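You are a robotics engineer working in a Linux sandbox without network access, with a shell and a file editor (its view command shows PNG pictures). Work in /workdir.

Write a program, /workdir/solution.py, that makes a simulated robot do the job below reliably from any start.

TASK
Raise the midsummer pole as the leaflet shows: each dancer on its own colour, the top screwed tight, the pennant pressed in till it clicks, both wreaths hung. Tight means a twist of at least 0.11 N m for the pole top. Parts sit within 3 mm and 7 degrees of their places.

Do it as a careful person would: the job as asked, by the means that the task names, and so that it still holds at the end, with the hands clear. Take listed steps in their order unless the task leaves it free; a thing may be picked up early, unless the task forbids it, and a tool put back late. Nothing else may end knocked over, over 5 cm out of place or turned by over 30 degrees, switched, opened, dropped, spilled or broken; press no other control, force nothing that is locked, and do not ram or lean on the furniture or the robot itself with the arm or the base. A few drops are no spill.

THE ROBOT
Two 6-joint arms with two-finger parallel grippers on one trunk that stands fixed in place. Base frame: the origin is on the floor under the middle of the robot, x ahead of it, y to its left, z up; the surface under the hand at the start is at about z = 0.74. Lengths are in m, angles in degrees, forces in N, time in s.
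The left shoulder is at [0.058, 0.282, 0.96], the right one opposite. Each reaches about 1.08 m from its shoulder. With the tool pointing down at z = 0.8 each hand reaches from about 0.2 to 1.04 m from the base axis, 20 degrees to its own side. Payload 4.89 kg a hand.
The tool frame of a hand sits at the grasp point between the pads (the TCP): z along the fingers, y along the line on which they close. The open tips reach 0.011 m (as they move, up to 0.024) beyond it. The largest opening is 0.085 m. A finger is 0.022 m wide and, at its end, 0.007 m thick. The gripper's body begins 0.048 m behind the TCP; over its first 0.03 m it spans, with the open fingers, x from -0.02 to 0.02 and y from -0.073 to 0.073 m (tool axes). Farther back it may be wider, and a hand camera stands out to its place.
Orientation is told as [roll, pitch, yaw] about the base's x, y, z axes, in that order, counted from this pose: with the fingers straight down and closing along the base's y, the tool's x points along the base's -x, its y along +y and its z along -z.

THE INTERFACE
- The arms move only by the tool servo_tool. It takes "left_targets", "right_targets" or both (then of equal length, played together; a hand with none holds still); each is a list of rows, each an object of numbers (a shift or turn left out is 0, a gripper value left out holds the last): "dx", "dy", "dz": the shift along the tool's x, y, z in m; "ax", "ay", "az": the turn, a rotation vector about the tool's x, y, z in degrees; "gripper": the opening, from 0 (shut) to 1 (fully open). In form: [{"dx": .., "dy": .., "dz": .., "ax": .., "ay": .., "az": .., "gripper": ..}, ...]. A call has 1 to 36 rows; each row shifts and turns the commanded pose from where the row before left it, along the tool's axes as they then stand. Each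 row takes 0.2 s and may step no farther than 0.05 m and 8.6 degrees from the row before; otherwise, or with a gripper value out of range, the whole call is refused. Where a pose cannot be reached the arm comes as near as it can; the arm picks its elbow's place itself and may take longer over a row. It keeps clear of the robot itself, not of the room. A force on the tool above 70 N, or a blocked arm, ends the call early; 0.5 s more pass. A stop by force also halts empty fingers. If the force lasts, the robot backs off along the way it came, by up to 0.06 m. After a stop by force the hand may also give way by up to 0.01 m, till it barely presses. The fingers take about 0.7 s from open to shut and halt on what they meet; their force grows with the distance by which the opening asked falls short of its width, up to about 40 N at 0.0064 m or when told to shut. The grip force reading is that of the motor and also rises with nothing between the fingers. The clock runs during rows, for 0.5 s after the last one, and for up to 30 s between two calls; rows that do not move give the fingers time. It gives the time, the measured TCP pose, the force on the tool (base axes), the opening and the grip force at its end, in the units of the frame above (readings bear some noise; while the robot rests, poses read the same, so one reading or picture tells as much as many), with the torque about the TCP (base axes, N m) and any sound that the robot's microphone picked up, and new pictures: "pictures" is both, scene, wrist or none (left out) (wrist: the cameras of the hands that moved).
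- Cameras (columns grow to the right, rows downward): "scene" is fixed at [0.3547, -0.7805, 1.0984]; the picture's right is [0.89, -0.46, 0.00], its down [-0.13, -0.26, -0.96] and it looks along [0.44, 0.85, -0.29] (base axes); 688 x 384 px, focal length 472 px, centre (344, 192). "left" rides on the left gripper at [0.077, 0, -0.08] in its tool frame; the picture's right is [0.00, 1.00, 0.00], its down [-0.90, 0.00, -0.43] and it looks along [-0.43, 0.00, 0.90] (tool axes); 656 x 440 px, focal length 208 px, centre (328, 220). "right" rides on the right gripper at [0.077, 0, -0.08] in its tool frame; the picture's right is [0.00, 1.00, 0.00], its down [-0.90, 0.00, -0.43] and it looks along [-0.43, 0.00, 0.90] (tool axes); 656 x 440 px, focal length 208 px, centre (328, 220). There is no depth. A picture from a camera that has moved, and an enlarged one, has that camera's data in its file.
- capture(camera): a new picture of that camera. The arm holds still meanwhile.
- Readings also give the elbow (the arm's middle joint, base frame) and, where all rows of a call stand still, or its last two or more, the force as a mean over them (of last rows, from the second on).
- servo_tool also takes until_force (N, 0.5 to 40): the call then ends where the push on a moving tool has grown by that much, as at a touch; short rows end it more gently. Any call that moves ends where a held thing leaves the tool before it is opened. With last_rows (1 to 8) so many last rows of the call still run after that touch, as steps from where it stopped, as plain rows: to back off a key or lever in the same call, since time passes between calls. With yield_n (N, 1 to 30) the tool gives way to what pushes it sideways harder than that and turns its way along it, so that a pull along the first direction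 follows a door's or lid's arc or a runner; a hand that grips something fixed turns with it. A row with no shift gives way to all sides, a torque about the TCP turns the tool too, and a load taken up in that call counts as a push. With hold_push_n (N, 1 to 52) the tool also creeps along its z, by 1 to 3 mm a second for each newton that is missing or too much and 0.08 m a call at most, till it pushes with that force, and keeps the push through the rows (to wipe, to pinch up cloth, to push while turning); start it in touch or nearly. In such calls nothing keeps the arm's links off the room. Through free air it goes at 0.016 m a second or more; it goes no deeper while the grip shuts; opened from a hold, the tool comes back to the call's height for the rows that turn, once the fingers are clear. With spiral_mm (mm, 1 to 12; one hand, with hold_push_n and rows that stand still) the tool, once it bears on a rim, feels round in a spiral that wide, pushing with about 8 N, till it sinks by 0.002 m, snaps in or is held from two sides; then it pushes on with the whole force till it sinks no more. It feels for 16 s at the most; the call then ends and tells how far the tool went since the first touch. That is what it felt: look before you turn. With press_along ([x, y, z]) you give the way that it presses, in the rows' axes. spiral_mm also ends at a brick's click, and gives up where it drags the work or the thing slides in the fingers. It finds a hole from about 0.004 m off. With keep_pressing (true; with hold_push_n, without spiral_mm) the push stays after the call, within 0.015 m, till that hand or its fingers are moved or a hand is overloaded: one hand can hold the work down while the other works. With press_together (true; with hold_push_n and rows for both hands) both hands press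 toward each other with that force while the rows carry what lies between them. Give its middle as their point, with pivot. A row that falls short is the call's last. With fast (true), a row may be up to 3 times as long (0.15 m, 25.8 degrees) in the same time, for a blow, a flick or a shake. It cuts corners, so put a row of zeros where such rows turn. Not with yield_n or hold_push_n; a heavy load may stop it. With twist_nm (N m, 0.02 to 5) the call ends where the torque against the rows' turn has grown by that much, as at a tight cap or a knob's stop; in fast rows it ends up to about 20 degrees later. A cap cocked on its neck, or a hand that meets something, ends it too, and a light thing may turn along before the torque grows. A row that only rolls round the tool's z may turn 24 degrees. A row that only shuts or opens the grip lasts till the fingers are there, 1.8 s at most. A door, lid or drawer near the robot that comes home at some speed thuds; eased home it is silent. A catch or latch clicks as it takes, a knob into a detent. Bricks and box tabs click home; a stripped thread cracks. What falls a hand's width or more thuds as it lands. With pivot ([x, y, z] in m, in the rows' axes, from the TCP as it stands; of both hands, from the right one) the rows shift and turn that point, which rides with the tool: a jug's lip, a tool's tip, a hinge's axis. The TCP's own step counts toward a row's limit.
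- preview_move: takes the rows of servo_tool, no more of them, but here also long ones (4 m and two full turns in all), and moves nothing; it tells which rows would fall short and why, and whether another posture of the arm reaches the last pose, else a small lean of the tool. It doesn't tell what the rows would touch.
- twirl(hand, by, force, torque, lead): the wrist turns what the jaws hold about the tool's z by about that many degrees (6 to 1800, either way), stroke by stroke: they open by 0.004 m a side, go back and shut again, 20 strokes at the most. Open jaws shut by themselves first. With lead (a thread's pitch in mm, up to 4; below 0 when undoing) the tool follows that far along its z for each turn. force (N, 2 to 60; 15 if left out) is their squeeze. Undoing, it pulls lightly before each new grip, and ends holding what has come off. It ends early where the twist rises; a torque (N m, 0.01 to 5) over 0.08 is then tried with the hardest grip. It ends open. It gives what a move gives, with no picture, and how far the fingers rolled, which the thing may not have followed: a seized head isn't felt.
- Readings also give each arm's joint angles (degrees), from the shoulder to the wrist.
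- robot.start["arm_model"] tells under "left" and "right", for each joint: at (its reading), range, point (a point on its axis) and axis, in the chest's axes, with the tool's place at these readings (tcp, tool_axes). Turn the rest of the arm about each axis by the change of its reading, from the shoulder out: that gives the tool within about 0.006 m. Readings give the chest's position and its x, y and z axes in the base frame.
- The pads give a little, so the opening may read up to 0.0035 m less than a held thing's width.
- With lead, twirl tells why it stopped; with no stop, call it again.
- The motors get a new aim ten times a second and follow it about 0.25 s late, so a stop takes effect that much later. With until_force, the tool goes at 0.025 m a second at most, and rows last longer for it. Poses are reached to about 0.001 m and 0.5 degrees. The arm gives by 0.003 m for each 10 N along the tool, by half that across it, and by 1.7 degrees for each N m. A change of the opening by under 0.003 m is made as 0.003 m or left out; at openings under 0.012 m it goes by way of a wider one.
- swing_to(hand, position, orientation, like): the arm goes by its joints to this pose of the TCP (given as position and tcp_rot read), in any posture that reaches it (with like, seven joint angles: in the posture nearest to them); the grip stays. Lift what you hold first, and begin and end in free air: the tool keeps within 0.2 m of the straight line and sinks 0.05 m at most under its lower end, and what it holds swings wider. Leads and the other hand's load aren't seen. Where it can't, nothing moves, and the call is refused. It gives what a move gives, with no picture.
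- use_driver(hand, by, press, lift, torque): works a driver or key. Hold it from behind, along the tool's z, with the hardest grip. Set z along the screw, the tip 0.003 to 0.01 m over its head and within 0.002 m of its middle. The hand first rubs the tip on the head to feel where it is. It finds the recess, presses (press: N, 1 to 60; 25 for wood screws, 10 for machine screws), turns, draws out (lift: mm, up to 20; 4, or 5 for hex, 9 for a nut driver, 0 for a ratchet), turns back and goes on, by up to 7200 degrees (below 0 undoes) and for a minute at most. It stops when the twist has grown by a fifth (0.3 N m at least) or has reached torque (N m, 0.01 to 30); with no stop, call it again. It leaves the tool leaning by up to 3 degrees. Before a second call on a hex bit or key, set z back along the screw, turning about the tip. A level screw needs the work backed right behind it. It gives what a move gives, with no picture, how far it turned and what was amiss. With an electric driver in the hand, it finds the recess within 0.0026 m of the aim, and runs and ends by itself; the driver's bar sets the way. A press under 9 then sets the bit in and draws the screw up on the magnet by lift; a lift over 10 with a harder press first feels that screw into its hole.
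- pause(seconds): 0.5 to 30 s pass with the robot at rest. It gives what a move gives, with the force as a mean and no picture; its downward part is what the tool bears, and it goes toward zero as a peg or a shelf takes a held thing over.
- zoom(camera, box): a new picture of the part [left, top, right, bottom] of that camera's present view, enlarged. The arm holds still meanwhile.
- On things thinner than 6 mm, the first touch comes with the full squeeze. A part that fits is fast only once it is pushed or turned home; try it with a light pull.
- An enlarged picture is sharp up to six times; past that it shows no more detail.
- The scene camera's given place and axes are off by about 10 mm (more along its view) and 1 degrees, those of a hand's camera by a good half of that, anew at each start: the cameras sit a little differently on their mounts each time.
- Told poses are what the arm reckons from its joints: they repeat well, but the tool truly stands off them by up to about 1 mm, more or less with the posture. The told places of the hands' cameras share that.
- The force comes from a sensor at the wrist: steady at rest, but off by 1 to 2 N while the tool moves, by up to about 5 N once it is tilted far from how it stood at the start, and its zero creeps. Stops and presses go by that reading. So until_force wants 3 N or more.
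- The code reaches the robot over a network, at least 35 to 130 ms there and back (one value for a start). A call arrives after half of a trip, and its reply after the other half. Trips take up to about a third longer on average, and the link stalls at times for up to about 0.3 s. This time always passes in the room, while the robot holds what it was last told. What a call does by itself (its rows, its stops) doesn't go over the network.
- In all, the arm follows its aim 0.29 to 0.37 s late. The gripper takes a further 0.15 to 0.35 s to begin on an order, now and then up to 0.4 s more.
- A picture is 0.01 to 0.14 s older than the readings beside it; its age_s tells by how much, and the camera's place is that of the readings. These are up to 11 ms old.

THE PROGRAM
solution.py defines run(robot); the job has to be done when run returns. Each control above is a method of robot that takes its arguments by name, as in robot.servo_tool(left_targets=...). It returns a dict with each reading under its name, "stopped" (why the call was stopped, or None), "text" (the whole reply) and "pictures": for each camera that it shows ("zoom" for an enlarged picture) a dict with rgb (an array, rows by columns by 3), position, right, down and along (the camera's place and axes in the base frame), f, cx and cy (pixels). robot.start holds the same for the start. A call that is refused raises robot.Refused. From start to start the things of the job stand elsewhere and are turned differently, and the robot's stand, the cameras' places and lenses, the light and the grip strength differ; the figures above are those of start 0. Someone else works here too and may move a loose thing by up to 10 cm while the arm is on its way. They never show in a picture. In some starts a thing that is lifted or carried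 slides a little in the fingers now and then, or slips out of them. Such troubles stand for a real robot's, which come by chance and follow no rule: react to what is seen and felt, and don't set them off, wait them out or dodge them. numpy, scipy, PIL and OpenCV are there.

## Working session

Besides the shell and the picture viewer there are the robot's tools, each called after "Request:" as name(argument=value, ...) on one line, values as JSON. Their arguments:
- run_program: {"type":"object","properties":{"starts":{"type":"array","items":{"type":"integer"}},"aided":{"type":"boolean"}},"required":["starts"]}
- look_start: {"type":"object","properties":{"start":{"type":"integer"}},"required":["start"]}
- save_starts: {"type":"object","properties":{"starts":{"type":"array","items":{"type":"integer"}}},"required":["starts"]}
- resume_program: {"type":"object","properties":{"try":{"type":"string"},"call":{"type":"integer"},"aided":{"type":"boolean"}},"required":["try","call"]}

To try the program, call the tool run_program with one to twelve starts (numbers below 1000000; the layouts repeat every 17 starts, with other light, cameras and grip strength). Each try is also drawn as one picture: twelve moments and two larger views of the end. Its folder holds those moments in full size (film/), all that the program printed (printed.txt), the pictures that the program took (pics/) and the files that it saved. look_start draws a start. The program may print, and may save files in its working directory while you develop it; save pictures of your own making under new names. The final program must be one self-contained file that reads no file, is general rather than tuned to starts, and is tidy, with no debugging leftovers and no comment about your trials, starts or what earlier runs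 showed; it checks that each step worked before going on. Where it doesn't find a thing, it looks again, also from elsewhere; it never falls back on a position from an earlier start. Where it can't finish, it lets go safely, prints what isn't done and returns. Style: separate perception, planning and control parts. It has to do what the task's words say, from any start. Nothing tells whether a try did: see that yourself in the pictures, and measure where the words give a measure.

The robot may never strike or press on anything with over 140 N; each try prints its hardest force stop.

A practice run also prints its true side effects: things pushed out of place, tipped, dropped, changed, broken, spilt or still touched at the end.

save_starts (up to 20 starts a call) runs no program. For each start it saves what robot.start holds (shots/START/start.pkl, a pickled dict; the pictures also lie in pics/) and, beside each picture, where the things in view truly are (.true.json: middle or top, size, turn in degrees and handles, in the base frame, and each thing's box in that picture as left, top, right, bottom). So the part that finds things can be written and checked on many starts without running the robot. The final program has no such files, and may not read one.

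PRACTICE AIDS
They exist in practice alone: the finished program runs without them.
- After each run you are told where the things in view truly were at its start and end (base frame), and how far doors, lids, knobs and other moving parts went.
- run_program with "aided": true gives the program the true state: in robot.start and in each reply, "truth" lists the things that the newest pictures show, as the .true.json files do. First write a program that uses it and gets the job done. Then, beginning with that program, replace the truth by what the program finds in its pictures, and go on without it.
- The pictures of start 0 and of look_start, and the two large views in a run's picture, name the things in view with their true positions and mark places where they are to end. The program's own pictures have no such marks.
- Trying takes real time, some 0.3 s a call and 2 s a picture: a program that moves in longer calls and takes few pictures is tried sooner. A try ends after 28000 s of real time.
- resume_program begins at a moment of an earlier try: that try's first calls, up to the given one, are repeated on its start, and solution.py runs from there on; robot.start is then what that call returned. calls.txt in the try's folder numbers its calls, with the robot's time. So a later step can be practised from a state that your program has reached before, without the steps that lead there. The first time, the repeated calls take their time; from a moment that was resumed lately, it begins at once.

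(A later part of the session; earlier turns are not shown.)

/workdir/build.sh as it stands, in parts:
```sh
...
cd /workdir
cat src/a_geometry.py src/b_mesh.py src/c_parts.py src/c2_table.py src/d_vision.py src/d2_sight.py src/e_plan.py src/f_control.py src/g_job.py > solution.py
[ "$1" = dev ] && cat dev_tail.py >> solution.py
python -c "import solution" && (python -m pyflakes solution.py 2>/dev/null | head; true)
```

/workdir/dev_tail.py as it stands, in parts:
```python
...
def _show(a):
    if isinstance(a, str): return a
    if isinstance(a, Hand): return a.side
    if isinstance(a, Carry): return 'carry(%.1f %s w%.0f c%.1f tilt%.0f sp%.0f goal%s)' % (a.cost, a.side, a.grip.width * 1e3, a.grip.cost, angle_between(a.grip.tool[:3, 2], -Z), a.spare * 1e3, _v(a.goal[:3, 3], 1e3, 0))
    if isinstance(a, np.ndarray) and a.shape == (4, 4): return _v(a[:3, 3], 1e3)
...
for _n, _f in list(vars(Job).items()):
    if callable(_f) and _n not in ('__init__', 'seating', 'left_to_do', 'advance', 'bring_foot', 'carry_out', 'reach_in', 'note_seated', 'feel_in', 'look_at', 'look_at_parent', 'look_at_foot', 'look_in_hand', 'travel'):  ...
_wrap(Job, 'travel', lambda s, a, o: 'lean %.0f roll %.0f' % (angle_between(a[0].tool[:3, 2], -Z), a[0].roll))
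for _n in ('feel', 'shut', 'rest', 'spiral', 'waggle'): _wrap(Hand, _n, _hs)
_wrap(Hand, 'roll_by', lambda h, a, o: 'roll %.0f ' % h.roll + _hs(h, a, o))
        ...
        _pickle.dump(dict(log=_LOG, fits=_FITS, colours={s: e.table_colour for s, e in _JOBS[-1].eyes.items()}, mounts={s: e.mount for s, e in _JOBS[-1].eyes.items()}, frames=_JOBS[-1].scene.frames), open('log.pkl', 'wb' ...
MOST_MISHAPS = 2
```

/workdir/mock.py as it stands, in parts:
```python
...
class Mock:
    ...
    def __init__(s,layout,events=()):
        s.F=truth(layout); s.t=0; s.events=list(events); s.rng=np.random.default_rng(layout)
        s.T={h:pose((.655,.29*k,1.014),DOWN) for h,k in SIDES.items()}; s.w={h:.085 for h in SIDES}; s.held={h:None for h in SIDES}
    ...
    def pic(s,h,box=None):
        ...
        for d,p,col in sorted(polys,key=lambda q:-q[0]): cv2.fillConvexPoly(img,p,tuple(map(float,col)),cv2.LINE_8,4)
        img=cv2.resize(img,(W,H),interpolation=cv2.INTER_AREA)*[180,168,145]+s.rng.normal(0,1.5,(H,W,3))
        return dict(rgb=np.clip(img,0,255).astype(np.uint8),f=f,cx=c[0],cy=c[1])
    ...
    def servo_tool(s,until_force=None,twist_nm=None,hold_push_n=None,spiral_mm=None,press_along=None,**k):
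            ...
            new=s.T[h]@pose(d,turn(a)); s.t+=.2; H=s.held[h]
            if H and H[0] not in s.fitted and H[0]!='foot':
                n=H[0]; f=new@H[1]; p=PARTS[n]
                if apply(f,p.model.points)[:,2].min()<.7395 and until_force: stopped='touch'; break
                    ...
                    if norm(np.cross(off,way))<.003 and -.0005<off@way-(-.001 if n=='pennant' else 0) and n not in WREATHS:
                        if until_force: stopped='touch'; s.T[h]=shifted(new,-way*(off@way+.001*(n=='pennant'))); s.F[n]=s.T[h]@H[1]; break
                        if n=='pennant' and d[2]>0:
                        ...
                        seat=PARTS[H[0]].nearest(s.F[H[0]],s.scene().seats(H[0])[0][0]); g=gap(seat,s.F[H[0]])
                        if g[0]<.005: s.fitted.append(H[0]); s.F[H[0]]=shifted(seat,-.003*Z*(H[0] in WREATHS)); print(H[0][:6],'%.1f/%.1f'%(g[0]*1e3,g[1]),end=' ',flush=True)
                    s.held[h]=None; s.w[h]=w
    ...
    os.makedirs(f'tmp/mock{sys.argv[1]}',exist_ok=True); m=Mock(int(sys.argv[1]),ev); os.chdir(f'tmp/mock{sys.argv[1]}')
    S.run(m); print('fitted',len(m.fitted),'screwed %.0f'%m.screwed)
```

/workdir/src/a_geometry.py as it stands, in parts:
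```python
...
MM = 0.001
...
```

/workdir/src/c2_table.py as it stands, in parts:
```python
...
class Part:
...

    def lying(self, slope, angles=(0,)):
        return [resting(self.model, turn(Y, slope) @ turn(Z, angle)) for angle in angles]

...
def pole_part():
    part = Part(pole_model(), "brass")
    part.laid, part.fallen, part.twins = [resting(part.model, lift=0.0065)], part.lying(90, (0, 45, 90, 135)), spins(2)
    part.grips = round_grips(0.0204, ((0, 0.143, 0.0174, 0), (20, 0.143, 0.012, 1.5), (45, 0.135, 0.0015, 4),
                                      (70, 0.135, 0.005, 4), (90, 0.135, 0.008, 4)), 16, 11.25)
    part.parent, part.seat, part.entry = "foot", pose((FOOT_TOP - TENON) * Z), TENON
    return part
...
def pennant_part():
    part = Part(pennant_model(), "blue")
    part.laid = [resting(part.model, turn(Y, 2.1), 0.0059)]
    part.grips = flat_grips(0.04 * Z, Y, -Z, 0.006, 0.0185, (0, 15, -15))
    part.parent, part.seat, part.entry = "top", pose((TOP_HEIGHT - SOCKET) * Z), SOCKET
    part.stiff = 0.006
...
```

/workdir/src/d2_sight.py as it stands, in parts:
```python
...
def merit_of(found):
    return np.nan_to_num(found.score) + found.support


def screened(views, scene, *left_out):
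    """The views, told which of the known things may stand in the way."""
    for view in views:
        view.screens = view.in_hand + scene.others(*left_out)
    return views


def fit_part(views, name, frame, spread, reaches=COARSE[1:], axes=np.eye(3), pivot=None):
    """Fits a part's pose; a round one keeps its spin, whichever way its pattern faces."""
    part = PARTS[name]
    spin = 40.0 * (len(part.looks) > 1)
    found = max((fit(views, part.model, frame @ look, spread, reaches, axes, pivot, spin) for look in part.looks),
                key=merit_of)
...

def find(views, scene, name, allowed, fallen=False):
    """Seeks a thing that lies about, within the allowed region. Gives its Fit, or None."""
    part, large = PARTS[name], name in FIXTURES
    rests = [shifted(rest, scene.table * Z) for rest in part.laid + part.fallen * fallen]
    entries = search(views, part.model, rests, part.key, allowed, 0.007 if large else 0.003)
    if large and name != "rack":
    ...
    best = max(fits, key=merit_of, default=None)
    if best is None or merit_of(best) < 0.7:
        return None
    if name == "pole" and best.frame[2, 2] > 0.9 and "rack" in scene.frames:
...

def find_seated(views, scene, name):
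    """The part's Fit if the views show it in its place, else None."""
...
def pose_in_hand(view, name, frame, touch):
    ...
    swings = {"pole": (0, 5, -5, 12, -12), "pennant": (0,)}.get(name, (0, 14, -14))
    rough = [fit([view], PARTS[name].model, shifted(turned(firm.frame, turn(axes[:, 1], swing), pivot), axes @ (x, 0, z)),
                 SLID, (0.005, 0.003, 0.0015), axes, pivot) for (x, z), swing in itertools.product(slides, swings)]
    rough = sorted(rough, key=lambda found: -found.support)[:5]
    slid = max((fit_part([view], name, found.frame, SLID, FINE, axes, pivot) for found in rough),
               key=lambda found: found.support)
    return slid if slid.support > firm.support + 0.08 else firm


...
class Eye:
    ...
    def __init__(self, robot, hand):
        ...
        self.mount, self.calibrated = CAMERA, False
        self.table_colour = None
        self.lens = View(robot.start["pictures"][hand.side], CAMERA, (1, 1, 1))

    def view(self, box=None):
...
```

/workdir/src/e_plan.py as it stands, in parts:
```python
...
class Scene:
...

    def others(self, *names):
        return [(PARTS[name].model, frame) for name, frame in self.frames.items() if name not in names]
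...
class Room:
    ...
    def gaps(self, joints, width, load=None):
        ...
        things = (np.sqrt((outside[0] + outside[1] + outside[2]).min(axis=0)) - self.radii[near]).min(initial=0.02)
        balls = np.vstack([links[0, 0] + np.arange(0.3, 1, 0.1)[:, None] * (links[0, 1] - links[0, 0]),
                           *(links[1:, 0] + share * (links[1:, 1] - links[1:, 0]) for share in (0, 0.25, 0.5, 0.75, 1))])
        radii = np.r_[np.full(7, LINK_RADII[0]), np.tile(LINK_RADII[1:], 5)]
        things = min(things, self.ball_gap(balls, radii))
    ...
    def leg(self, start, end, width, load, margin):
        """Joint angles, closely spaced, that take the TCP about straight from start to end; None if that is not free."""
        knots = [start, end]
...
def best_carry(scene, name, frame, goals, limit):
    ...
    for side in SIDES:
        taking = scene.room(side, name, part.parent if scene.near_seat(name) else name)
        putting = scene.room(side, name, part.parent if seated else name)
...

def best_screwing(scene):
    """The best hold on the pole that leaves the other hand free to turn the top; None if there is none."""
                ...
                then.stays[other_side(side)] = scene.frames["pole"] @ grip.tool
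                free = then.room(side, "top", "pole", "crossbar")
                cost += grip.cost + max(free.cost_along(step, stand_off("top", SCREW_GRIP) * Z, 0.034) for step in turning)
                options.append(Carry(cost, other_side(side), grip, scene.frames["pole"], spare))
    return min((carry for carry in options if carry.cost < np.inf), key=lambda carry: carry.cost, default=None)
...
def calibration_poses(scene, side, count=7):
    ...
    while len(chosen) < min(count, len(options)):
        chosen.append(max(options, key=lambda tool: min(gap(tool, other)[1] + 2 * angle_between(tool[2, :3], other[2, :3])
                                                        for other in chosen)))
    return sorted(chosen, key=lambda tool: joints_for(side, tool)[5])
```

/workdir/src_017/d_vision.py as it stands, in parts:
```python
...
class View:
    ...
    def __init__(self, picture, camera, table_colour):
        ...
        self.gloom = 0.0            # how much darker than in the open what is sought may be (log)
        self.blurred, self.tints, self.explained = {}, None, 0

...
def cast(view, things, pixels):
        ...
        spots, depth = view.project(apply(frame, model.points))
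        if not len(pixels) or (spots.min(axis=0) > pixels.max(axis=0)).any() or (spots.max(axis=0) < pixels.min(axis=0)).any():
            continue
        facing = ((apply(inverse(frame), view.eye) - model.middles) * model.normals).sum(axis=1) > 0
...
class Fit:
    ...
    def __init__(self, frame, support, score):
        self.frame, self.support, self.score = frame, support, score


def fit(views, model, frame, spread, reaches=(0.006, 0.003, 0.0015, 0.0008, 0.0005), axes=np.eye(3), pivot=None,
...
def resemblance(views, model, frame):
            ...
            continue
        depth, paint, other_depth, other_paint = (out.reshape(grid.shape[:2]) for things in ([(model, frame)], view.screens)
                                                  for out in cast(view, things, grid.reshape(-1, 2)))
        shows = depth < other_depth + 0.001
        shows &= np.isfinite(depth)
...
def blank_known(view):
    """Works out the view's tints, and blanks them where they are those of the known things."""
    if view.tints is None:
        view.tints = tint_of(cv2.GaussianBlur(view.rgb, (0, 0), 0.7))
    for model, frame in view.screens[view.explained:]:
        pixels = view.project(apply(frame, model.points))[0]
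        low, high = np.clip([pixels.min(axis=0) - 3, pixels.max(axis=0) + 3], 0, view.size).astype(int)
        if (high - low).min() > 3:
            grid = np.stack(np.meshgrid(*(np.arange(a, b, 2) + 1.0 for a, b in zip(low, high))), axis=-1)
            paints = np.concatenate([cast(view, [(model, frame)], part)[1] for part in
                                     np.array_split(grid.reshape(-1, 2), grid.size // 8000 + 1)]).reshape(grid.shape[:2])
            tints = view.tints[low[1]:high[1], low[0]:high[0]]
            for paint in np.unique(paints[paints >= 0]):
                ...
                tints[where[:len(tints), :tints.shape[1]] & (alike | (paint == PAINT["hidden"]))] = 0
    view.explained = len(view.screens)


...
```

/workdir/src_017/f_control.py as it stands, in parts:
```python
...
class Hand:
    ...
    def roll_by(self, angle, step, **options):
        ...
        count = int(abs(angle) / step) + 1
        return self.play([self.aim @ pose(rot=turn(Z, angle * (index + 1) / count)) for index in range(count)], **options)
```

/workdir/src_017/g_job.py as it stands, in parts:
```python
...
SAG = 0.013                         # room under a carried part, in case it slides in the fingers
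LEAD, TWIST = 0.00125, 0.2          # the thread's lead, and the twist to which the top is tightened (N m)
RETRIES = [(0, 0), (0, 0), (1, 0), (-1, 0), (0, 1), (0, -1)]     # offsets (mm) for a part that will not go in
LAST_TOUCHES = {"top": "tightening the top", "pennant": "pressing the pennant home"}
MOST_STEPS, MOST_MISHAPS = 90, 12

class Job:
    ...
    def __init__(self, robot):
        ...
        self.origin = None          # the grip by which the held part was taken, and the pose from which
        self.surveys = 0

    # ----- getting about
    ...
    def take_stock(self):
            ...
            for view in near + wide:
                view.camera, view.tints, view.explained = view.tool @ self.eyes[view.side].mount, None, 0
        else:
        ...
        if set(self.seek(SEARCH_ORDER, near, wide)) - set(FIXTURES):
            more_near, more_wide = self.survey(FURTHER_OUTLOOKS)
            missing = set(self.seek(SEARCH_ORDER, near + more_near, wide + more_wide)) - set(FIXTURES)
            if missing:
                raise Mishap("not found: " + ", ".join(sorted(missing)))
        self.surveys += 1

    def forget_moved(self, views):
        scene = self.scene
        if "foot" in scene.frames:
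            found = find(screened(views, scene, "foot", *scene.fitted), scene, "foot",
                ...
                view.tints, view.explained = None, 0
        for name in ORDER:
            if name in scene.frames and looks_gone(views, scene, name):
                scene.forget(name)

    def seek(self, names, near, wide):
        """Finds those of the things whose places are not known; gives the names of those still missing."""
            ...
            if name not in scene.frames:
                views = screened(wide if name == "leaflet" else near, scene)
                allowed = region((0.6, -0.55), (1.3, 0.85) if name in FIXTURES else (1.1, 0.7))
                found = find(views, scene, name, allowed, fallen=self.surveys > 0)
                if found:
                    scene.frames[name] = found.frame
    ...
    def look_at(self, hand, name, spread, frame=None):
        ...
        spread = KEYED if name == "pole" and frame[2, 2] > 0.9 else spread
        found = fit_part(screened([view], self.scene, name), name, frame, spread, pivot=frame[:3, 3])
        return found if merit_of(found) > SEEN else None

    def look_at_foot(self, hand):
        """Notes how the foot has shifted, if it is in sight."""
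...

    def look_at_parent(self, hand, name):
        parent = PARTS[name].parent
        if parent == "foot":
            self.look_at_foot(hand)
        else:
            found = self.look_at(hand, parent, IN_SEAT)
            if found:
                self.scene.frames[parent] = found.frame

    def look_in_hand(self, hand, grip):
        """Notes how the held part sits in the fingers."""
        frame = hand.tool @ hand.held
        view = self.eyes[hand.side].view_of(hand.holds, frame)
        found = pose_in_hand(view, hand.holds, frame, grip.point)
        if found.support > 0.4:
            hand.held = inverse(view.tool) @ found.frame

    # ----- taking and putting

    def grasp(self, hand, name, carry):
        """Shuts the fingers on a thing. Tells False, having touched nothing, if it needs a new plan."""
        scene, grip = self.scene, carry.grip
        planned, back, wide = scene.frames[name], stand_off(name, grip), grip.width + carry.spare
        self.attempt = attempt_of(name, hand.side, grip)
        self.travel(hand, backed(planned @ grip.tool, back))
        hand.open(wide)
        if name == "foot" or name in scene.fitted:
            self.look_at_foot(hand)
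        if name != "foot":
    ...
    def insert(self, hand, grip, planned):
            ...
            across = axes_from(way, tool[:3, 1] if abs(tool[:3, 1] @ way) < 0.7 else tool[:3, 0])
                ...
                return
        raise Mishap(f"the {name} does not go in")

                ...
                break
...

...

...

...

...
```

```bash
cd /workdir; python - <<'E'
def sub(f,a,b,n=1):
    s=open(f).read(); assert s.count(a)==1,(f,a,s.count(a)); open(f,'w').write(s.replace(a,b,n))
# ---- parts
f='src/c2_table.py'
sub(f,'''    def lying(self, slope, angles=(0,)):
        return [resting(self.model, turn(Y, slope) @ turn(Z, angle)) for angle in angles]''','''    def lying(self, slope, angles=(0,), lift=0.0):
        return [resting(self.model, turn(Y, slope) @ turn(Z, angle), lift) for angle in angles]''')
sub(f,'''    part.laid, part.fallen, part.twins = [resting(part.model, lift=0.0065)], part.lying(90, (0, 45, 90, 135)), spins(2)
''','''    part.laid, part.twins = [resting(part.model, lift=0.0065)], spins(2)
    part.fallen = part.lying(90.4, (0, 45, 90, 135), -0.001)
''')
sub(f,'''(70, 0.135, 0.005, 4), (90, 0.135, 0.008, 4)), 16, 11.25)
''','''(70, 0.135, 0.005, 4)), 16, 11.25)
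    part.grips += round_grips(0.0204, ((90, 0.135, 0.005, 4),), 32)
    part.spare_grips = round_grips(0.0204, ((90, 0.09, 0.005, 1), (70, 0.09, 0.003, 3), (110, 0.09, 0.003, 3)), 32)
''')
sub(f,'''    part.laid = [resting(part.model, turn(Y, 2.1), 0.0059)]
    part.grips = flat_grips(0.04 * Z, Y, -Z, 0.006, 0.0185, (0, 15, -15))
''','''    part.laid, part.fallen = [resting(part.model, turn(Y, 2.1), 0.0059)], part.lying(89, (90, 270))
    part.grips = flat_grips(0.04 * Z, Y, -Z, 0.006, 0.0185, (0, 15, -15))
    for down in (Y, -Y):
        part.grips += flat_grips(0.0175 * Z, X, down, 0.006, 0.0034, (0,), 3)
''')
# ---- vision
f='src/d_vision.py'
sub(f,"self.blurred, self.tints, self.explained = {}, None, 0","self.blurred, self.tints, self.explained = {}, None, set()")
sub(f,'''    if view.tints is None:
        view.tints = tint_of(cv2.GaussianBlur(view.rgb, (0, 0), 0.7))
    for model, frame in view.screens[view.explained:]:
        pixels = view.project(apply(frame, model.points))[0]
        low, high = np.clip([pixels.min(axis=0) - 3, pixels.max(axis=0) + 3], 0, view.size).astype(int)
        if (high - low).min() > 3:
            grid = np.stack(np.meshgrid(*(np.arange(a, b, 2) + 1.0 for a, b in zip(low, high))), axis=-1)
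            paints = np.concatenate([cast(view, [(model, frame)], part)[1] for part in
                                     np.array_split(grid.reshape(-1, 2), grid.size // 8000 + 1)]).reshape(grid.shape[:2])
''','''    known = {(id(model), (inverse(view.camera) @ frame).tobytes()): (model, frame) for model, frame in view.screens}
    if view.tints is None or view.explained - set(known):
        view.tints, view.explained = tint_of(cv2.GaussianBlur(view.rgb, (0, 0), 0.7)), set()
    for model, frame in (thing for mark, thing in known.items() if mark not in view.explained):
        pixels = view.project(apply(frame, model.points))[0]
        low, high = np.clip([pixels.min(axis=0) - 3, pixels.max(axis=0) + 3], 0, view.size).astype(int)
        if (high - low).min() > 3:
            grid = np.stack(np.meshgrid(*(np.arange(a, b, 2) + 1.0 for a, b in zip(low, high))), axis=-1)
            lots = np.array_split(grid.reshape(-1, 2), grid.size // 8000 + 1)
            paints = np.concatenate([cast(view, [(model, frame)], lot)[1] for lot in lots]).reshape(grid.shape[:2])
''')
sub(f,"    view.explained = len(view.screens)\n","    view.explained = set(known)\n")
sub(f,'''        if not len(pixels) or (spots.min(axis=0) > pixels.max(axis=0)).any() or (spots.max(axis=0) < pixels.min(axis=0)).any():
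''','''        if not len(pixels) or (spots.min(0) > pixels.max(0)).any() or (spots.max(0) < pixels.min(0)).any():
''')
sub(f,'''        depth, paint, other_depth, other_paint = (out.reshape(grid.shape[:2]) for things in ([(model, frame)], view.screens)
                                                  for out in cast(view, things, grid.reshape(-1, 2)))
''','''        (depth, paint), (other_depth, other_paint) = (
            [out.reshape(grid.shape[:2]) for out in cast(view, things, grid.reshape(-1, 2))]
            for things in ([(model, frame)], view.screens))
''')
f='src/d2_sight.py'
sub(f,'''    return np.nan_to_num(found.score) + found.support
''','''    return np.nan_to_num(found.score) + found.support if found else 0.0
''')
sub(f,'''    spin = 40.0 * (len(part.looks) > 1)
''','''    spin = 40.0 * (len(part.looks) > 1 or name == "pole" and abs(frame[2, 2]) < 0.5)
''')
sub(f,'''def find(views, scene, name, allowed, fallen=False):
    """Seeks a thing that lies about, within the allowed region. Gives its Fit, or None."""
    part, large = PARTS[name], name in FIXTURES
    rests = [shifted(rest, scene.table * Z) for rest in part.laid + part.fallen * fallen]
''','''def find(views, scene, name, allowed, fallen=False, height=0.0):
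    """Seeks a thing that lies about, within the allowed region and so high over the table. Gives its Fit, or None."""
    part, large = PARTS[name], name in FIXTURES
    rests = [shifted(rest, (scene.table + height) * Z) for rest in part.laid + part.fallen * fallen]
''')
sub(f,'''    if best is None or merit_of(best) < 0.7:
''','''    if merit_of(best) < 0.7:
''')
sub(f,'''def find_seated(''','''def find_anywhere(views, scene, name, fallen):
    """Seeks a thing all over the table; and, if it may have fallen, on the foot too."""
    views, far = screened(views, scene), (1.3, 0.85) if name in FIXTURES else (1.1, 0.7)
    found = find(views, scene, name, region((0.6, -0.55), far), fallen)
    if fallen and name in ORDER and "foot" in scene.frames and merit_of(found) < 1.4:
        on_foot = find(views, scene, name, around(scene.frames["foot"][:3, 3], 0.08), fallen, FOOT_TOP)
        return on_foot if merit_of(on_foot) > max(merit_of(found), 1.0) else found
    return found


def find_seated(''')
sub(f,'''    rough = [fit([view], PARTS[name].model, shifted(turned(firm.frame, turn(axes[:, 1], swing), pivot), axes @ (x, 0, z)),
                 SLID, (0.005, 0.003, 0.0015), axes, pivot) for (x, z), swing in itertools.product(slides, swings)]
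''','''    guesses = [shifted(turned(firm.frame, turn(axes[:, 1], swing), pivot), axes @ (x, 0, z))
               for (x, z), swing in itertools.product(slides, swings)]
    rough = [fit([view], PARTS[name].model, guess, SLID, (0.005, 0.003, 0.0015), axes, pivot) for guess in guesses]
''')
sub(f,'''    slid = max((fit_part([view], name, found.frame, SLID, FINE, axes, pivot) for found in rough),
               key=lambda found: found.support)
    return slid if slid.support > firm.support + 0.08 else firm
''','''    slid = max((fit_part([view], name, found.frame, SLID, FINE, axes, pivot) for found in rough), key=merit_of)
    return slid if min(slid.support - firm.support, merit_of(slid) - merit_of(firm)) > 0.08 else firm
''')
sub(f,'''        self.table_colour = None
        self.lens = View(robot.start["pictures"][hand.side], CAMERA, (1, 1, 1))
''','''        picture = robot.capture(camera=hand.side)["pictures"][hand.side]
        self.table_colour, self.lens = None, View(picture, CAMERA, (1, 1, 1))
''')
# ---- planner
f='src/e_plan.py'
sub(f,'''    def others(self, *names):''','''    def ground_of(self, name):
        """The part on which this one lies, if it is not on the table; else its own name."""
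        middle = apply(self.frames[name], PARTS[name].model.centre) - self.frames["foot"][:3, 3]
        return PARTS[name].parent if self.near_seat(name) else "foot" if norm(middle[:2]) < 0.075 else name

    def others(self, *names):''')
sub(f,"scene.room(side, name, part.parent if scene.near_seat(name) else name)","scene.room(side, name, scene.ground_of(name))")
sub(f,'''def best_screwing(scene):''','''def best_turning(scene, name, handy):
    """The hand that can turn a fitted dancer farthest, the handy one if it will do, and the range of its roll."""
    grip, options = PARTS[name].grips[0], []
    for side in SIDES:
        room = scene.room(side, name, "foot")
        tools = {roll: rolled(side, scene.frames[name] @ grip.tool, roll) for roll in range(-160, 161, 20)}
        free = {roll: tool is not None and room.cost_along(tool, stand_off(name, grip) * Z, grip.width + 0.008) < np.inf
                for roll, tool in tools.items()}
        runs = [list(run) for is_free, run in itertools.groupby(free, free.get) if is_free]
        options += [(run[-1] - run[0] + 90 * (side == handy), side, run[0], run[-1]) for run in runs if len(run) > 2]
    return max(options)[1:] if options else None


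def best_screwing(scene):''')
sub(f,'''                free = then.room(side, "top", "pole", "crossbar")
                cost += grip.cost + max(free.cost_along(step, stand_off("top", SCREW_GRIP) * Z, 0.034) for step in turning)
''','''                free, back = then.room(side, "top", "pole", "crossbar"), stand_off("top", SCREW_GRIP)
                cost += grip.cost + max(free.cost_along(step, back * Z, 0.034) for step in turning)
''')
sub(f,'''        chosen.append(max(options, key=lambda tool: min(gap(tool, other)[1] + 2 * angle_between(tool[2, :3], other[2, :3])
                                                        for other in chosen)))
''','''        novelty = [min(gap(tool, other)[1] + 2 * angle_between(tool[2, :3], other[2, :3]) for other in chosen)
                   for tool in options]
        chosen.append(options[np.argmax(novelty)])
''')
sub(f,'''        balls = np.vstack([links[0, 0] + np.arange(0.3, 1, 0.1)[:, None] * (links[0, 1] - links[0, 0]),
                           *(links[1:, 0] + share * (links[1:, 1] - links[1:, 0]) for share in (0, 0.25, 0.5, 0.75, 1))])
''','''        balls = np.vstack([np.linspace(*links[0], 11)[3:10], *np.linspace(links[1:, 0], links[1:, 1], 5)])
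''')
sub(f,'''"""Joint angles, closely spaced, that take the TCP about straight from start to end; None if that is not free."""''','''"""Closely spaced joint angles that take the TCP about straight from start to end; None if that isn't free."""''')
f='src/f_control.py'
sub(f,'''        return self.play([self.aim @ pose(rot=turn(Z, angle * (index + 1) / count)) for index in range(count)], **options)
''','''        poses = [self.aim @ pose(rot=turn(Z, angle * (index + 1) / count)) for index in range(count)]
        return self.play(poses, **options)
''')
# ---- job
f='src/g_job.py'
sub(f,"LEAD, TWIST = 0.00125, 0.2          #","LEAD, TWIST = 0.00125, 0.18         #")
sub(f,'''LAST_TOUCHES = {"top": "tightening the top", "pennant": "pressing the pennant home"}
''','''LAST_TOUCHES = {**{name: f"turning the {name} outward" for name in DANCERS},
                "top": "tightening the top", "pennant": "pressing the pennant home"}
''')
sub(f,"view.camera, view.tints, view.explained = view.tool @ self.eyes[view.side].mount, None, 0","view.camera = view.tool @ self.eyes[view.side].mount")
sub(f,'''    def forget_moved(self, views):
''','''    def forget_moved(self, views):
        """Gives up the places of loose parts that are gone from them, and of fitted ones that are seen elsewhere."""
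''')
sub(f,'''            for view in views:
                view.tints, view.explained = None, 0
        for name in ORDER:
            if name in scene.frames and looks_gone(views, scene, name):
                scene.forget(name)
''','''        for name in ORDER:
            if name in scene.frames and looks_gone(views, scene, name):
                if name not in scene.fitted or merit_of(find_anywhere(views, scene, name, True)) > 1.2:
                    scene.forget(name)
''')
sub(f,'''                views = screened(wide if name == "leaflet" else near, scene)
                allowed = region((0.6, -0.55), (1.3, 0.85) if name in FIXTURES else (1.1, 0.7))
                found = find(views, scene, name, allowed, fallen=self.surveys > 0)
''','''                found = find_anywhere(wide if name == "leaflet" else near, scene, name, fallen=self.surveyed)
''')
sub(f,"        self.surveys = 0\n","        self.surveyed = False\n")
sub(f,'''            more_near, more_wide = self.survey(FURTHER_OUTLOOKS)
''','''            self.surveyed = True
            more_near, more_wide = self.survey(FURTHER_OUTLOOKS)
''')
sub(f,"        self.surveys += 1\n","        self.surveyed = True\n")
sub(f,'''        found = fit_part(screened([view], self.scene, name), name, frame, spread, pivot=frame[:3, 3])
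        return found if merit_of(found) > SEEN else None
''','''        found = fit_part(screened([view], self.scene, name), name, frame, spread, pivot=frame[:3, 3])
        found.facing = facing_of(view, found.frame) if name in DANCERS else None
        return found if merit_of(found) > SEEN else None
''')
sub('src/d_vision.py','''        self.frame, self.support, self.score = frame, support, score
''','''        self.frame, self.support, self.score = frame, support, score
        self.facing = None      # of a dancer: the heading in which it looks
''')
sub(f,'''    def look_at_parent(self, hand, name):
        parent = PARTS[name].parent
        if parent == "foot":
            self.look_at_foot(hand)
        else:
            found = self.look_at(hand, parent, IN_SEAT)
            if found:
                self.scene.frames[parent] = found.frame
''','''    def look_at_parent(self, hand, name):
        """Notes how the part stands on which this one belongs."""
        parent = PARTS[name].parent
        if parent == "foot":
            return self.look_at_foot(hand)
        found = self.look_at(hand, parent, IN_SEAT)
        if found:
            self.scene.frames[parent] = found.frame
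        elif name in WREATHS:
            raise Mishap("the crossbar is not where it was")

    def look_at_face(self, hand, name, rolls):
        """Looks down on a fitted dancer at one roll of the wrist after another; gives its heading, or None."""
        for roll in sorted(rolls, key=lambda roll: abs(roll - hand.roll)):
            hand.roll_by(roll - hand.roll, 20)
            found = self.look_at(hand, name, IN_SEAT)
            if found is None:
                raise Mishap(f"the {name} is not in its place")
            self.scene.frames[name] = PARTS[name].squared(pose(found.frame[:3, 3]))
            if found.facing is not None:
                return found.facing
        return None

    def pushed_away(self, hand, name):
        """Whether a fitted part is seen to have left its place."""
        found = self.look_at(hand, name, IN_SEAT)
        return found is None or gap(found.frame, self.scene.frames[name])[0] > 0.003
''')
sub(f,'''            if self.feel_in(hand, shifted(tool, across[:, :2] @ offset * MM - stiff * way), way, entry - stiff):
                return
        raise Mishap(f"the {name} does not go in")

    def press_home(self, hand, most):
        """Pushes down on the pennant till it clicks, or with that force; tells whether it clicked."""
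        start, unloaded = hand.aim, hand.read("wrist_force")[2]
        for depth in np.arange(0.002, 0.021, 0.002):
            hand.play([shifted(start, -depth * Z)] * 2)
            clicked = hand.heard("snap", "click")
            if clicked or hand.read("wrist_force")[2] - unloaded > most:
                break
        hand.move(pose(hand.tool[:3, 3], hand.aim[:3, :3]), 0.25)
        return clicked
''','''            there = self.feel_in(hand, shifted(tool, across[:, :2] @ offset * MM - stiff * way), way, entry - stiff)
            if there and not (name in WREATHS and self.pushed_away(hand, "crossbar")):
                return
        hand.move(shifted(tool, -hover_for(name) * way), 0.25)
        raise Mishap(f"the {name} does not go in")
''')
sub(f,'''        clicked = name == "pennant" and self.press_home(hand, 30)
''','')
sub(f,"seat = shifted(seat, -0.003 * Z * (name in WREATHS))","seat = shifted(seat, (part.stiff - 0.003 * (name in WREATHS)) * Z)")
sub(f,'''            scene.finished |= {name} if clicked else set()

''','''
    # ----- the last touches

    def turn_dancer(self, name):
        """Turns a fitted dancer on its peg till it looks outward."""
        scene, grip = self.scene, PARTS[name].grips[0]
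        handy = min(SIDES, key=lambda side: gap(self.hands[side].aim, scene.frames[name])[0])
        turning = best_turning(scene, name, handy)
        if not (turning and self.face_outward(name, grip, *turning)):
            print(f"The {name} may not look outward.")
        scene.finished.add(name)

    def face_outward(self, name, grip, side, low, high):
        """Looks and turns by turns, with the wrist's roll between low and high; tells whether it succeeded."""
        scene, hand, back, wide = self.scene, self.hands[side], stand_off(name, grip), grip.width + 0.008
        over = backed(scene.frames[name] @ grip.tool, back)
        outward = heading(scene.frames[name][:3, 3] - scene.frames["foot"][:3, 3])
        front = heading(rolled(side, over, 0)[:3, 0]) - outward
        rolls = [np.clip(wrap(front + aside), low, high) for aside in (0, 120, -120)]
        self.travel(hand, rolled(side, over, min(rolls, key=lambda roll: abs(roll - hand.roll))))
        for _ in range(4):
            facing = self.look_at_face(hand, name, rolls)
            if facing is None or abs(wrap(facing - outward)) < 3.5:
                return facing is not None
            angle = np.clip(wrap(facing - outward), low - high, high - low)
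            first = np.clip(rolls[0] - angle, max(low, low - angle), min(high, high - angle))
            hand.open(wide)
            hand.roll_by(first - hand.roll, 20)
            tool = rolled(side, scene.frames[name] @ grip.tool, first)
            hand.move(backed(tool, back))
            self.reach_in(hand, tool, back, wide)
            hand.shut()
            hand.roll_by(angle, 12)
            hand.let_go()
        return False

    def press_home(self, hand):
        """Pushes down, harder step by step, till there is a click or the push is firm; tells whether it clicked."""
        start, unloaded = hand.aim, hand.read("wrist_force")[2]
        for depth in np.arange(0.002, 0.021, 0.002):
            hand.play([shifted(start, -depth * Z)] * 2)
            if hand.heard("snap", "click"):
                return True
            if hand.read("wrist_force")[2] - unloaded > 34:
                break
        return False

''')
sub(f,'''        hand.trim(pose(apply(found.frame, (0, 0, TOP_HEIGHT - SOCKET + PENNANT_HEIGHT + tip_reach(0) + 0.01)),
                       tool[:3, :3]))
        hand.way_out = 0.0, 0.04
        if not hand.feel(-0.014 * Z, 4, 0.002):
            raise Mishap("the pennant is not in the top")
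        self.press_home(hand, 34)
        hand.let_go()
        scene.finished.add("pennant")

    # ----- screwing

''','''        seat = pose(apply(found.frame, (0, 0, TOP_HEIGHT - SOCKET)), scene.frames["pennant"][:3, :3])
        home = pose(seat[:3, 3] + (PENNANT_HEIGHT + tip_reach(0)) * Z, tool[:3, :3])
        hand.trim(shifted(home, 0.012 * Z))
        hand.way_out = 0.0, 0.045
        if not hand.feel(-0.016 * Z, 4, 0.002):
            scene.forget("pennant")
            raise Mishap("the pennant is not in the top")
        pressed = self.press_home(hand) or hand.tool[2, 3] - home[2, 3] < 0.002
        hand.let_go()
        if not pressed or self.look_at(hand, "pennant", IN_SEAT, seat) is None:
            raise Mishap("the pennant does not go home")
        scene.frames["pennant"] = seat
        scene.finished.add("pennant")

''')
sub(f,'''        """Turns the top, stroke by stroke, till it is tight."""
        angle = 0.0
        for _ in range(8):
''','''        """Turns the top, stroke by stroke, till it is tight. If that comes too soon, it is eased back once."""
        angle, eased_back = 0.0, False
        for _ in range(9):
''')
sub(f,'''            angle += hand.roll - first
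            hand.open(wide)
''','''            if tight and angle < 300 and not eased_back:
                hand.roll_by(-160 - hand.roll, 10)
                tight, eased_back = False, True
            angle += hand.roll - first
            hand.open(wide)
''')
sub(f,'''        if "top" in scene.fitted and "top" not in scene.finished:
            return self.tighten()
        if "pennant" in scene.fitted and "pennant" not in scene.finished:
            return self.press_pennant()
''','''        for name in LAST_TOUCHES:
            if name in scene.fitted and name not in scene.finished:
                return (self.turn_dancer(name) if name in DANCERS
                        else self.tighten() if name == "top" else self.press_pennant())
''')
sub('dev_tail.py',"'look_in_hand', 'travel'):","'look_in_hand', 'travel', 'look_at_face', 'pushed_away'):")
sub('dev_tail.py',"for _n in ('feel', 'shut'","for _n in ('look_at_face', 'pushed_away'): _wrap(Job, _n, lambda s, a, o: '')\nfor _n in ('feel', 'shut'")
sub('dev_tail.py',"MOST_MISHAPS = 2","MOST_MISHAPS = 3")
sub('dev_tail.py',"    if isinstance(a, str): return a\n","    if isinstance(a, str): return a\n    if isinstance(a, np.integer): return str(a)\n")
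sub('mock.py',"if until_force: stopped='touch'; s.T[h]=shifted(new,-way*(off@way+.001*(n=='pennant'))); s.F[n]=s.T[h]@H[1]; break","if until_force: stopped='touch'; s.T[h]=shifted(new,-way*(off@way+.001*(n=='pennant'))); s.F[n]=s.T[h]@H[1]; break")
sub('mock.py',"if g[0]<.005: s.fitted.append(H[0]); s.F[H[0]]=shifted(seat,-.003*Z*(H[0] in WREATHS));","if g[0]<.008: s.fitted.append(H[0]); s.F[H[0]]=shifted(seat,-.003*Z*(H[0] in WREATHS)+.006*Z*(H[0]=='pennant'));")
sub('mock.py',"            if H and H[0] not in s.fitted and H[0]!='foot':\n","""            if not H and s.w[h]==0 and 'pennant' in s.fitted and norm(new[:3,3]-apply(s.F['pennant'],(0,0,PENNANT_HEIGHT+tip_reach(0)-.003)))<.004 and d[2]>0:
                if until_force: stopped='touch'; break
                s.text='heard: snap'; s.F['pennant']=s.scene().seats('pennant')[0][0]
            if H and H[0] not in s.fitted and H[0]!='foot':
""")
sub('mock.py',"        img=cv2.resize(","""        for n,T in s.F.items():
            for a in (21,-21) if n in DANCERS else ():
                p=apply(T,.0088*level(a)+.043*Z); q=apply(inverse(C),p)
                if (T[:3,:3]@level(a))@unit((C[:3,3]-p)*[1,1,0])>.3 and q[2]>.03 and not (s.held[h] and s.held[h][0]==n): cv2.circle(img,tuple(np.int32(((f*q[:2]/q[2]+c)*2-.5)*16).tolist()),int(.0008*f/q[2]*32),(.15,.15,.15),-1,8,4)
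        img=cv2.resize(""")
sub('mock.py',"s.F=truth(layout); s.t=0;","s.F=truth(layout); s.F.update({n:s.F[n]@pose(rot=turn(Z,77*i+13*layout)) for i,n in enumerate(DANCERS)}); s.t=0;")
sub('mock.py',"print('fitted',len(m.fitted),","print('facing',[round(wrap(heading(m.F[n][:3,0])-heading(m.F[n][:3,3]-m.F['foot'][:3,3]))) for n in DANCERS],'fitted',len(m.fitted),")
E
./build.sh dev; awk 'length>120' src/*.py; export OMP_NUM_THREADS=1 OPENBLAS_NUM_THREADS=1; (timeout 560 python mock.py 14 drop:pennant > tmp/pa.txt 2>&1 & timeout 560 python mock.py 8 drop:pole > tmp/pb.txt 2>&1; wait); tail -n 12 tmp/pa.txt tmp/pb.txt | cut -c1-400
```

```text
==> tmp/pa.txt <==
purple 4.6/1.1 The purple dancer may not look outward.
red da 0.4/1.2 The red dancer may not look outward.
yellow 0.5/1.1 blue d 5.1/1.4 The blue dancer may not look outward.
white  1.8/1.1 pole 0.3/30.0 crossb 1.0/0.9 top 0.6/0.8 Mishap: the top is not on the pole
Mishap: the top is not on the pole
Mishap: the fingers missed the pole
Not done: fitting the pennant, fitting the left wreath, fitting the right wreath, tightening the top, pressing the pennant home
at ['403', '426', '449']
sim 796 cpu 169 calls 452
facing [33, -1, 81, -2, 8] fitted 8 screwed 1335

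==> tmp/pb.txt <==
white  0.1/0.1 red da 0.2/0.1 purple 0.2/0.2 yellow 0.0/0.0 blue d 0.1/0.2 The blue dancer may not look outward.
Mishap: the pole slipped out of the fingers
Mishap: no hand can bring the pole to its place
Mishap: no hand can bring the pole to its place
Not done: fitting the pole, fitting the crossbar, fitting the top, fitting the pennant, fitting the left wreath, fitting the right wreath, tightening the top, pressing the pennant home
at ['285']
sim 539 cpu 124 calls 313
facing [-1, -1, -131, 1, 0] fitted 5 screwed 0
```

```bash
cd /workdir; grep -n "purple" tmp/mock14/trace.txt | head -30 | cut -c1-150; echo; grep -A28 "turn_dancer blue" tmp/mock8/trace.txt | cut -c1-150; grep -A3 "find pole" tmp/mock8/trace.txt | tail -4| cut -c1-150
```

```text
49:  46  101.1     ~ find purple dancer sup 0.87 sc 0.97 at [678.2 -36.3 766.2] yaw 0 zz 1.00
67:  57  127.4 fit_in purple dancer carry(0.1 right w23 c0.0 tilt0 sp16 goal[764 1 762])
68:  57  127.4   grasp right purple dancer carry(0.1 right w23 c0.0 tilt0 sp16 goal[764 1 762])
70:  60  132.6     ~ level purple dancer sup 0.99 sc 0.99 at [678.0 -35.8 740.1] d [-0.1 0.4 -0.0] [-0.0 -0.1 0.0]
73:  63  138.5   lift right purple dancer 
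77:  66  144.5     ~ hand purple dancer sup 1.00 sc 0.93 at [764.4 1.2 826.0] d [0.0 0.0 0.2] [-0.0 -0.0 -0.0]
79:  69  146.4     ~ hand purple dancer sup 0.99 sc 0.92 at [763.6 1.6 786.1] d [-0.0 0.0 0.1] [-0.0 0.0 -0.0]
84:  76  154.4   ~ seat purple dancer sup 0.99 sc 0.78 at [762.9 -1.7 762.1] d [-0.4 -3.3 -0.0] [0.9 0.2 0.0]
85:  76  154.4 turn_dancer purple dancer
86:  76  154.4   face_outward purple dancer  right -160 160
89:  79  158.4       ~ seat purple dancer sup 0.97 sc 0.72 at [762.9 -1.9 762.1] d [-0.0 -0.2 -0.0] [0.3 0.1 0.0]
90:  79  158.4     look_at_face right purple dancer  -> -73.32 
96:  89  175.3       ~ seat purple dancer sup 0.99 sc 0.84 at [762.6 -1.8 762.1] d [-0.3 0.1 -0.0] [-1.0 -0.5 0.0]
97:  89  175.3     look_at_face right purple dancer  -> 68.93 
103:  99  189.4       ~ seat purple dancer sup 0.97 sc 0.84 at [762.8 -1.7 762.1] d [0.2 0.1 -0.0] [-0.5 -0.9 0.0]
104:  99  189.4     look_at_face right purple dancer  -> 149.5 
110: 109  203.3       ~ seat purple dancer sup 0.99 sc 0.83 at [762.6 -1.6 762.1] d [-0.2 0.1 -0.0] [-1.0 -0.5 0.0]
111: 109  203.3     look_at_face right purple dancer  -> 71.51 
402: 442  772.5     ~ level purple dancer sup 0.02 sc 0.21 at [763.5 -0.5 762.2] d [0.9 -0.2 -0.0] [-0.0 -0.0 -0.0]
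403: 442  772.5     ~ find purple dancer None
404: 442  772.5     ~ find purple dancer sup 0.10 sc 0.62 at [747.3 -1.3 773.3] yaw -87 zz -0.03

 224  383.5 turn_dancer blue dancer
 224  383.5   face_outward blue dancer  left -20 80
 225  386.8     travel left [746.1 40.2 852.5] ->  lean 0 roll 80
 226  387.5       roll_by 0.06413 20 -> 0 roll 80 at[746.1 40.2 852.5] F[0.0 0.0 0.0] M[0.00 0.00 0.00] w30.8
 227  387.5       ~ seat blue dancer sup 0.99 sc 0.99 at [746.3 40.4 762.3] d [0.1 0.3 0.0] [0.0 0.0 0.0]
 228  389.2       roll_by -100 20 -> 0 roll -20 at[746.1 40.2 852.5] F[0.0 0.0 0.0] M[0.00 0.00 0.00] w30.8
 229  389.2       ~ seat blue dancer sup 0.98 sc 0.99 at [746.6 40.1 762.3] d [0.3 -0.3 0.0] [0.0 0.0 0.0]
 230  389.9       roll_by -1.776e-14 20 -> 0 roll -20 at[746.1 40.2 852.5] F[0.0 0.0 0.0] M[0.00 0.00 0.00] w30.8
 231  389.9       ~ seat blue dancer sup 0.99 sc 0.98 at [746.6 40.1 762.3] d [0.0 -0.0 0.0] [0.0 0.0 0.0]
 231  389.9     look_at_face left blue dancer  ->  
 231  389.9 set_aside top carry(7.8 left w26 c3.0 tilt126 sp16 goal[714 171 754])
 231  389.9   grasp left top carry(7.8 left w26 c3.0 tilt126 sp16 goal[714 171 754])
 233  398.5     travel left [865.1 -94.0 813.0] ->  lean 32 roll 135
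 235  399.8     ~ level top sup 0.91 sc 0.99 at [889.2 -85.2 754.5] d [0.4 0.5 -0.0] [-0.0 0.0 -0.2]
 237  404.6     feel [25.0 8.7 -42.4] 5 -> 0 at[890.6 -84.5 770.6] F[0.0 0.0 0.0] M[0.00 0.00 0.00] w41.9
 238  405.9     shut ->  at[890.6 -84.5 770.6] F[0.0 0.0 0.0] M[0.00 0.00 0.00] w25.9
 238  405.9   lift left top 
 239  408.0     feel [0.0 0.0 30.0] 12 -> 0 at[890.6 -84.5 800.6] F[0.0 0.0 0.0] M[0.00 0.00 0.00] w25.9
 239  408.0   set_down left  [714.3 170.9 754.5]
 240  413.1     travel left [715.6 171.4 795.6] ->  lean 32 roll 149
 241  413.1     ~ hand top sup 0.91 sc 0.99 at [714.2 170.8 779.4] d [0.1 -0.1 0.1] [0.0 -0.1 -0.0]
 243  416.3     feel [-0.0 -0.0 -14.0] 3 0.002 -> 1 at[715.5 171.4 771.7] F[0.0 0.0 0.0] M[0.00 0.00 0.00] w25.9
 246  420.1     ~ level top sup 0.91 sc 0.99 at [714.4 170.9 754.5] d [0.1 -0.0 0.0] [0.0 -0.0 -0.1]
 246  420.1 set_aside left wreath carry(6.3 left w56 c3.5 tilt59 sp16 goal[861 142 748])
 246  420.1   grasp left left wreath carry(6.3 left w56 c3.5 tilt59 sp16 goal[861 142 748])
 248  431.1     travel left [873.0 420.0 807.7] ->  lean 30 roll -30
 250  432.4     ~ level left wreath sup 0.99 sc 0.99 at [854.1 399.5 746.4] d [-0.6 -0.2 0.1] [-0.0 -0.0 -0.6]
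 252  437.2     feel [-17.0 -18.4 -43.3] 5 -> 0 at[855.5 401.4 764.6] F[0.0 0.0 0.0] M[0.00 0.00 0.00] w72.0
 253  438.5     shut ->  at[855.5 401.4 764.6] F[0.0 0.0 0.0] M[0.00 0.00 0.00] w56.0
 298  516.8     ~ find pole sup 0.75 sc 0.88 at [812.2 -305.0 750.4] yaw 117 zz -0.01
 298  516.8 empty_hands
 298  516.8 take_stock
 298  516.8   survey 
```

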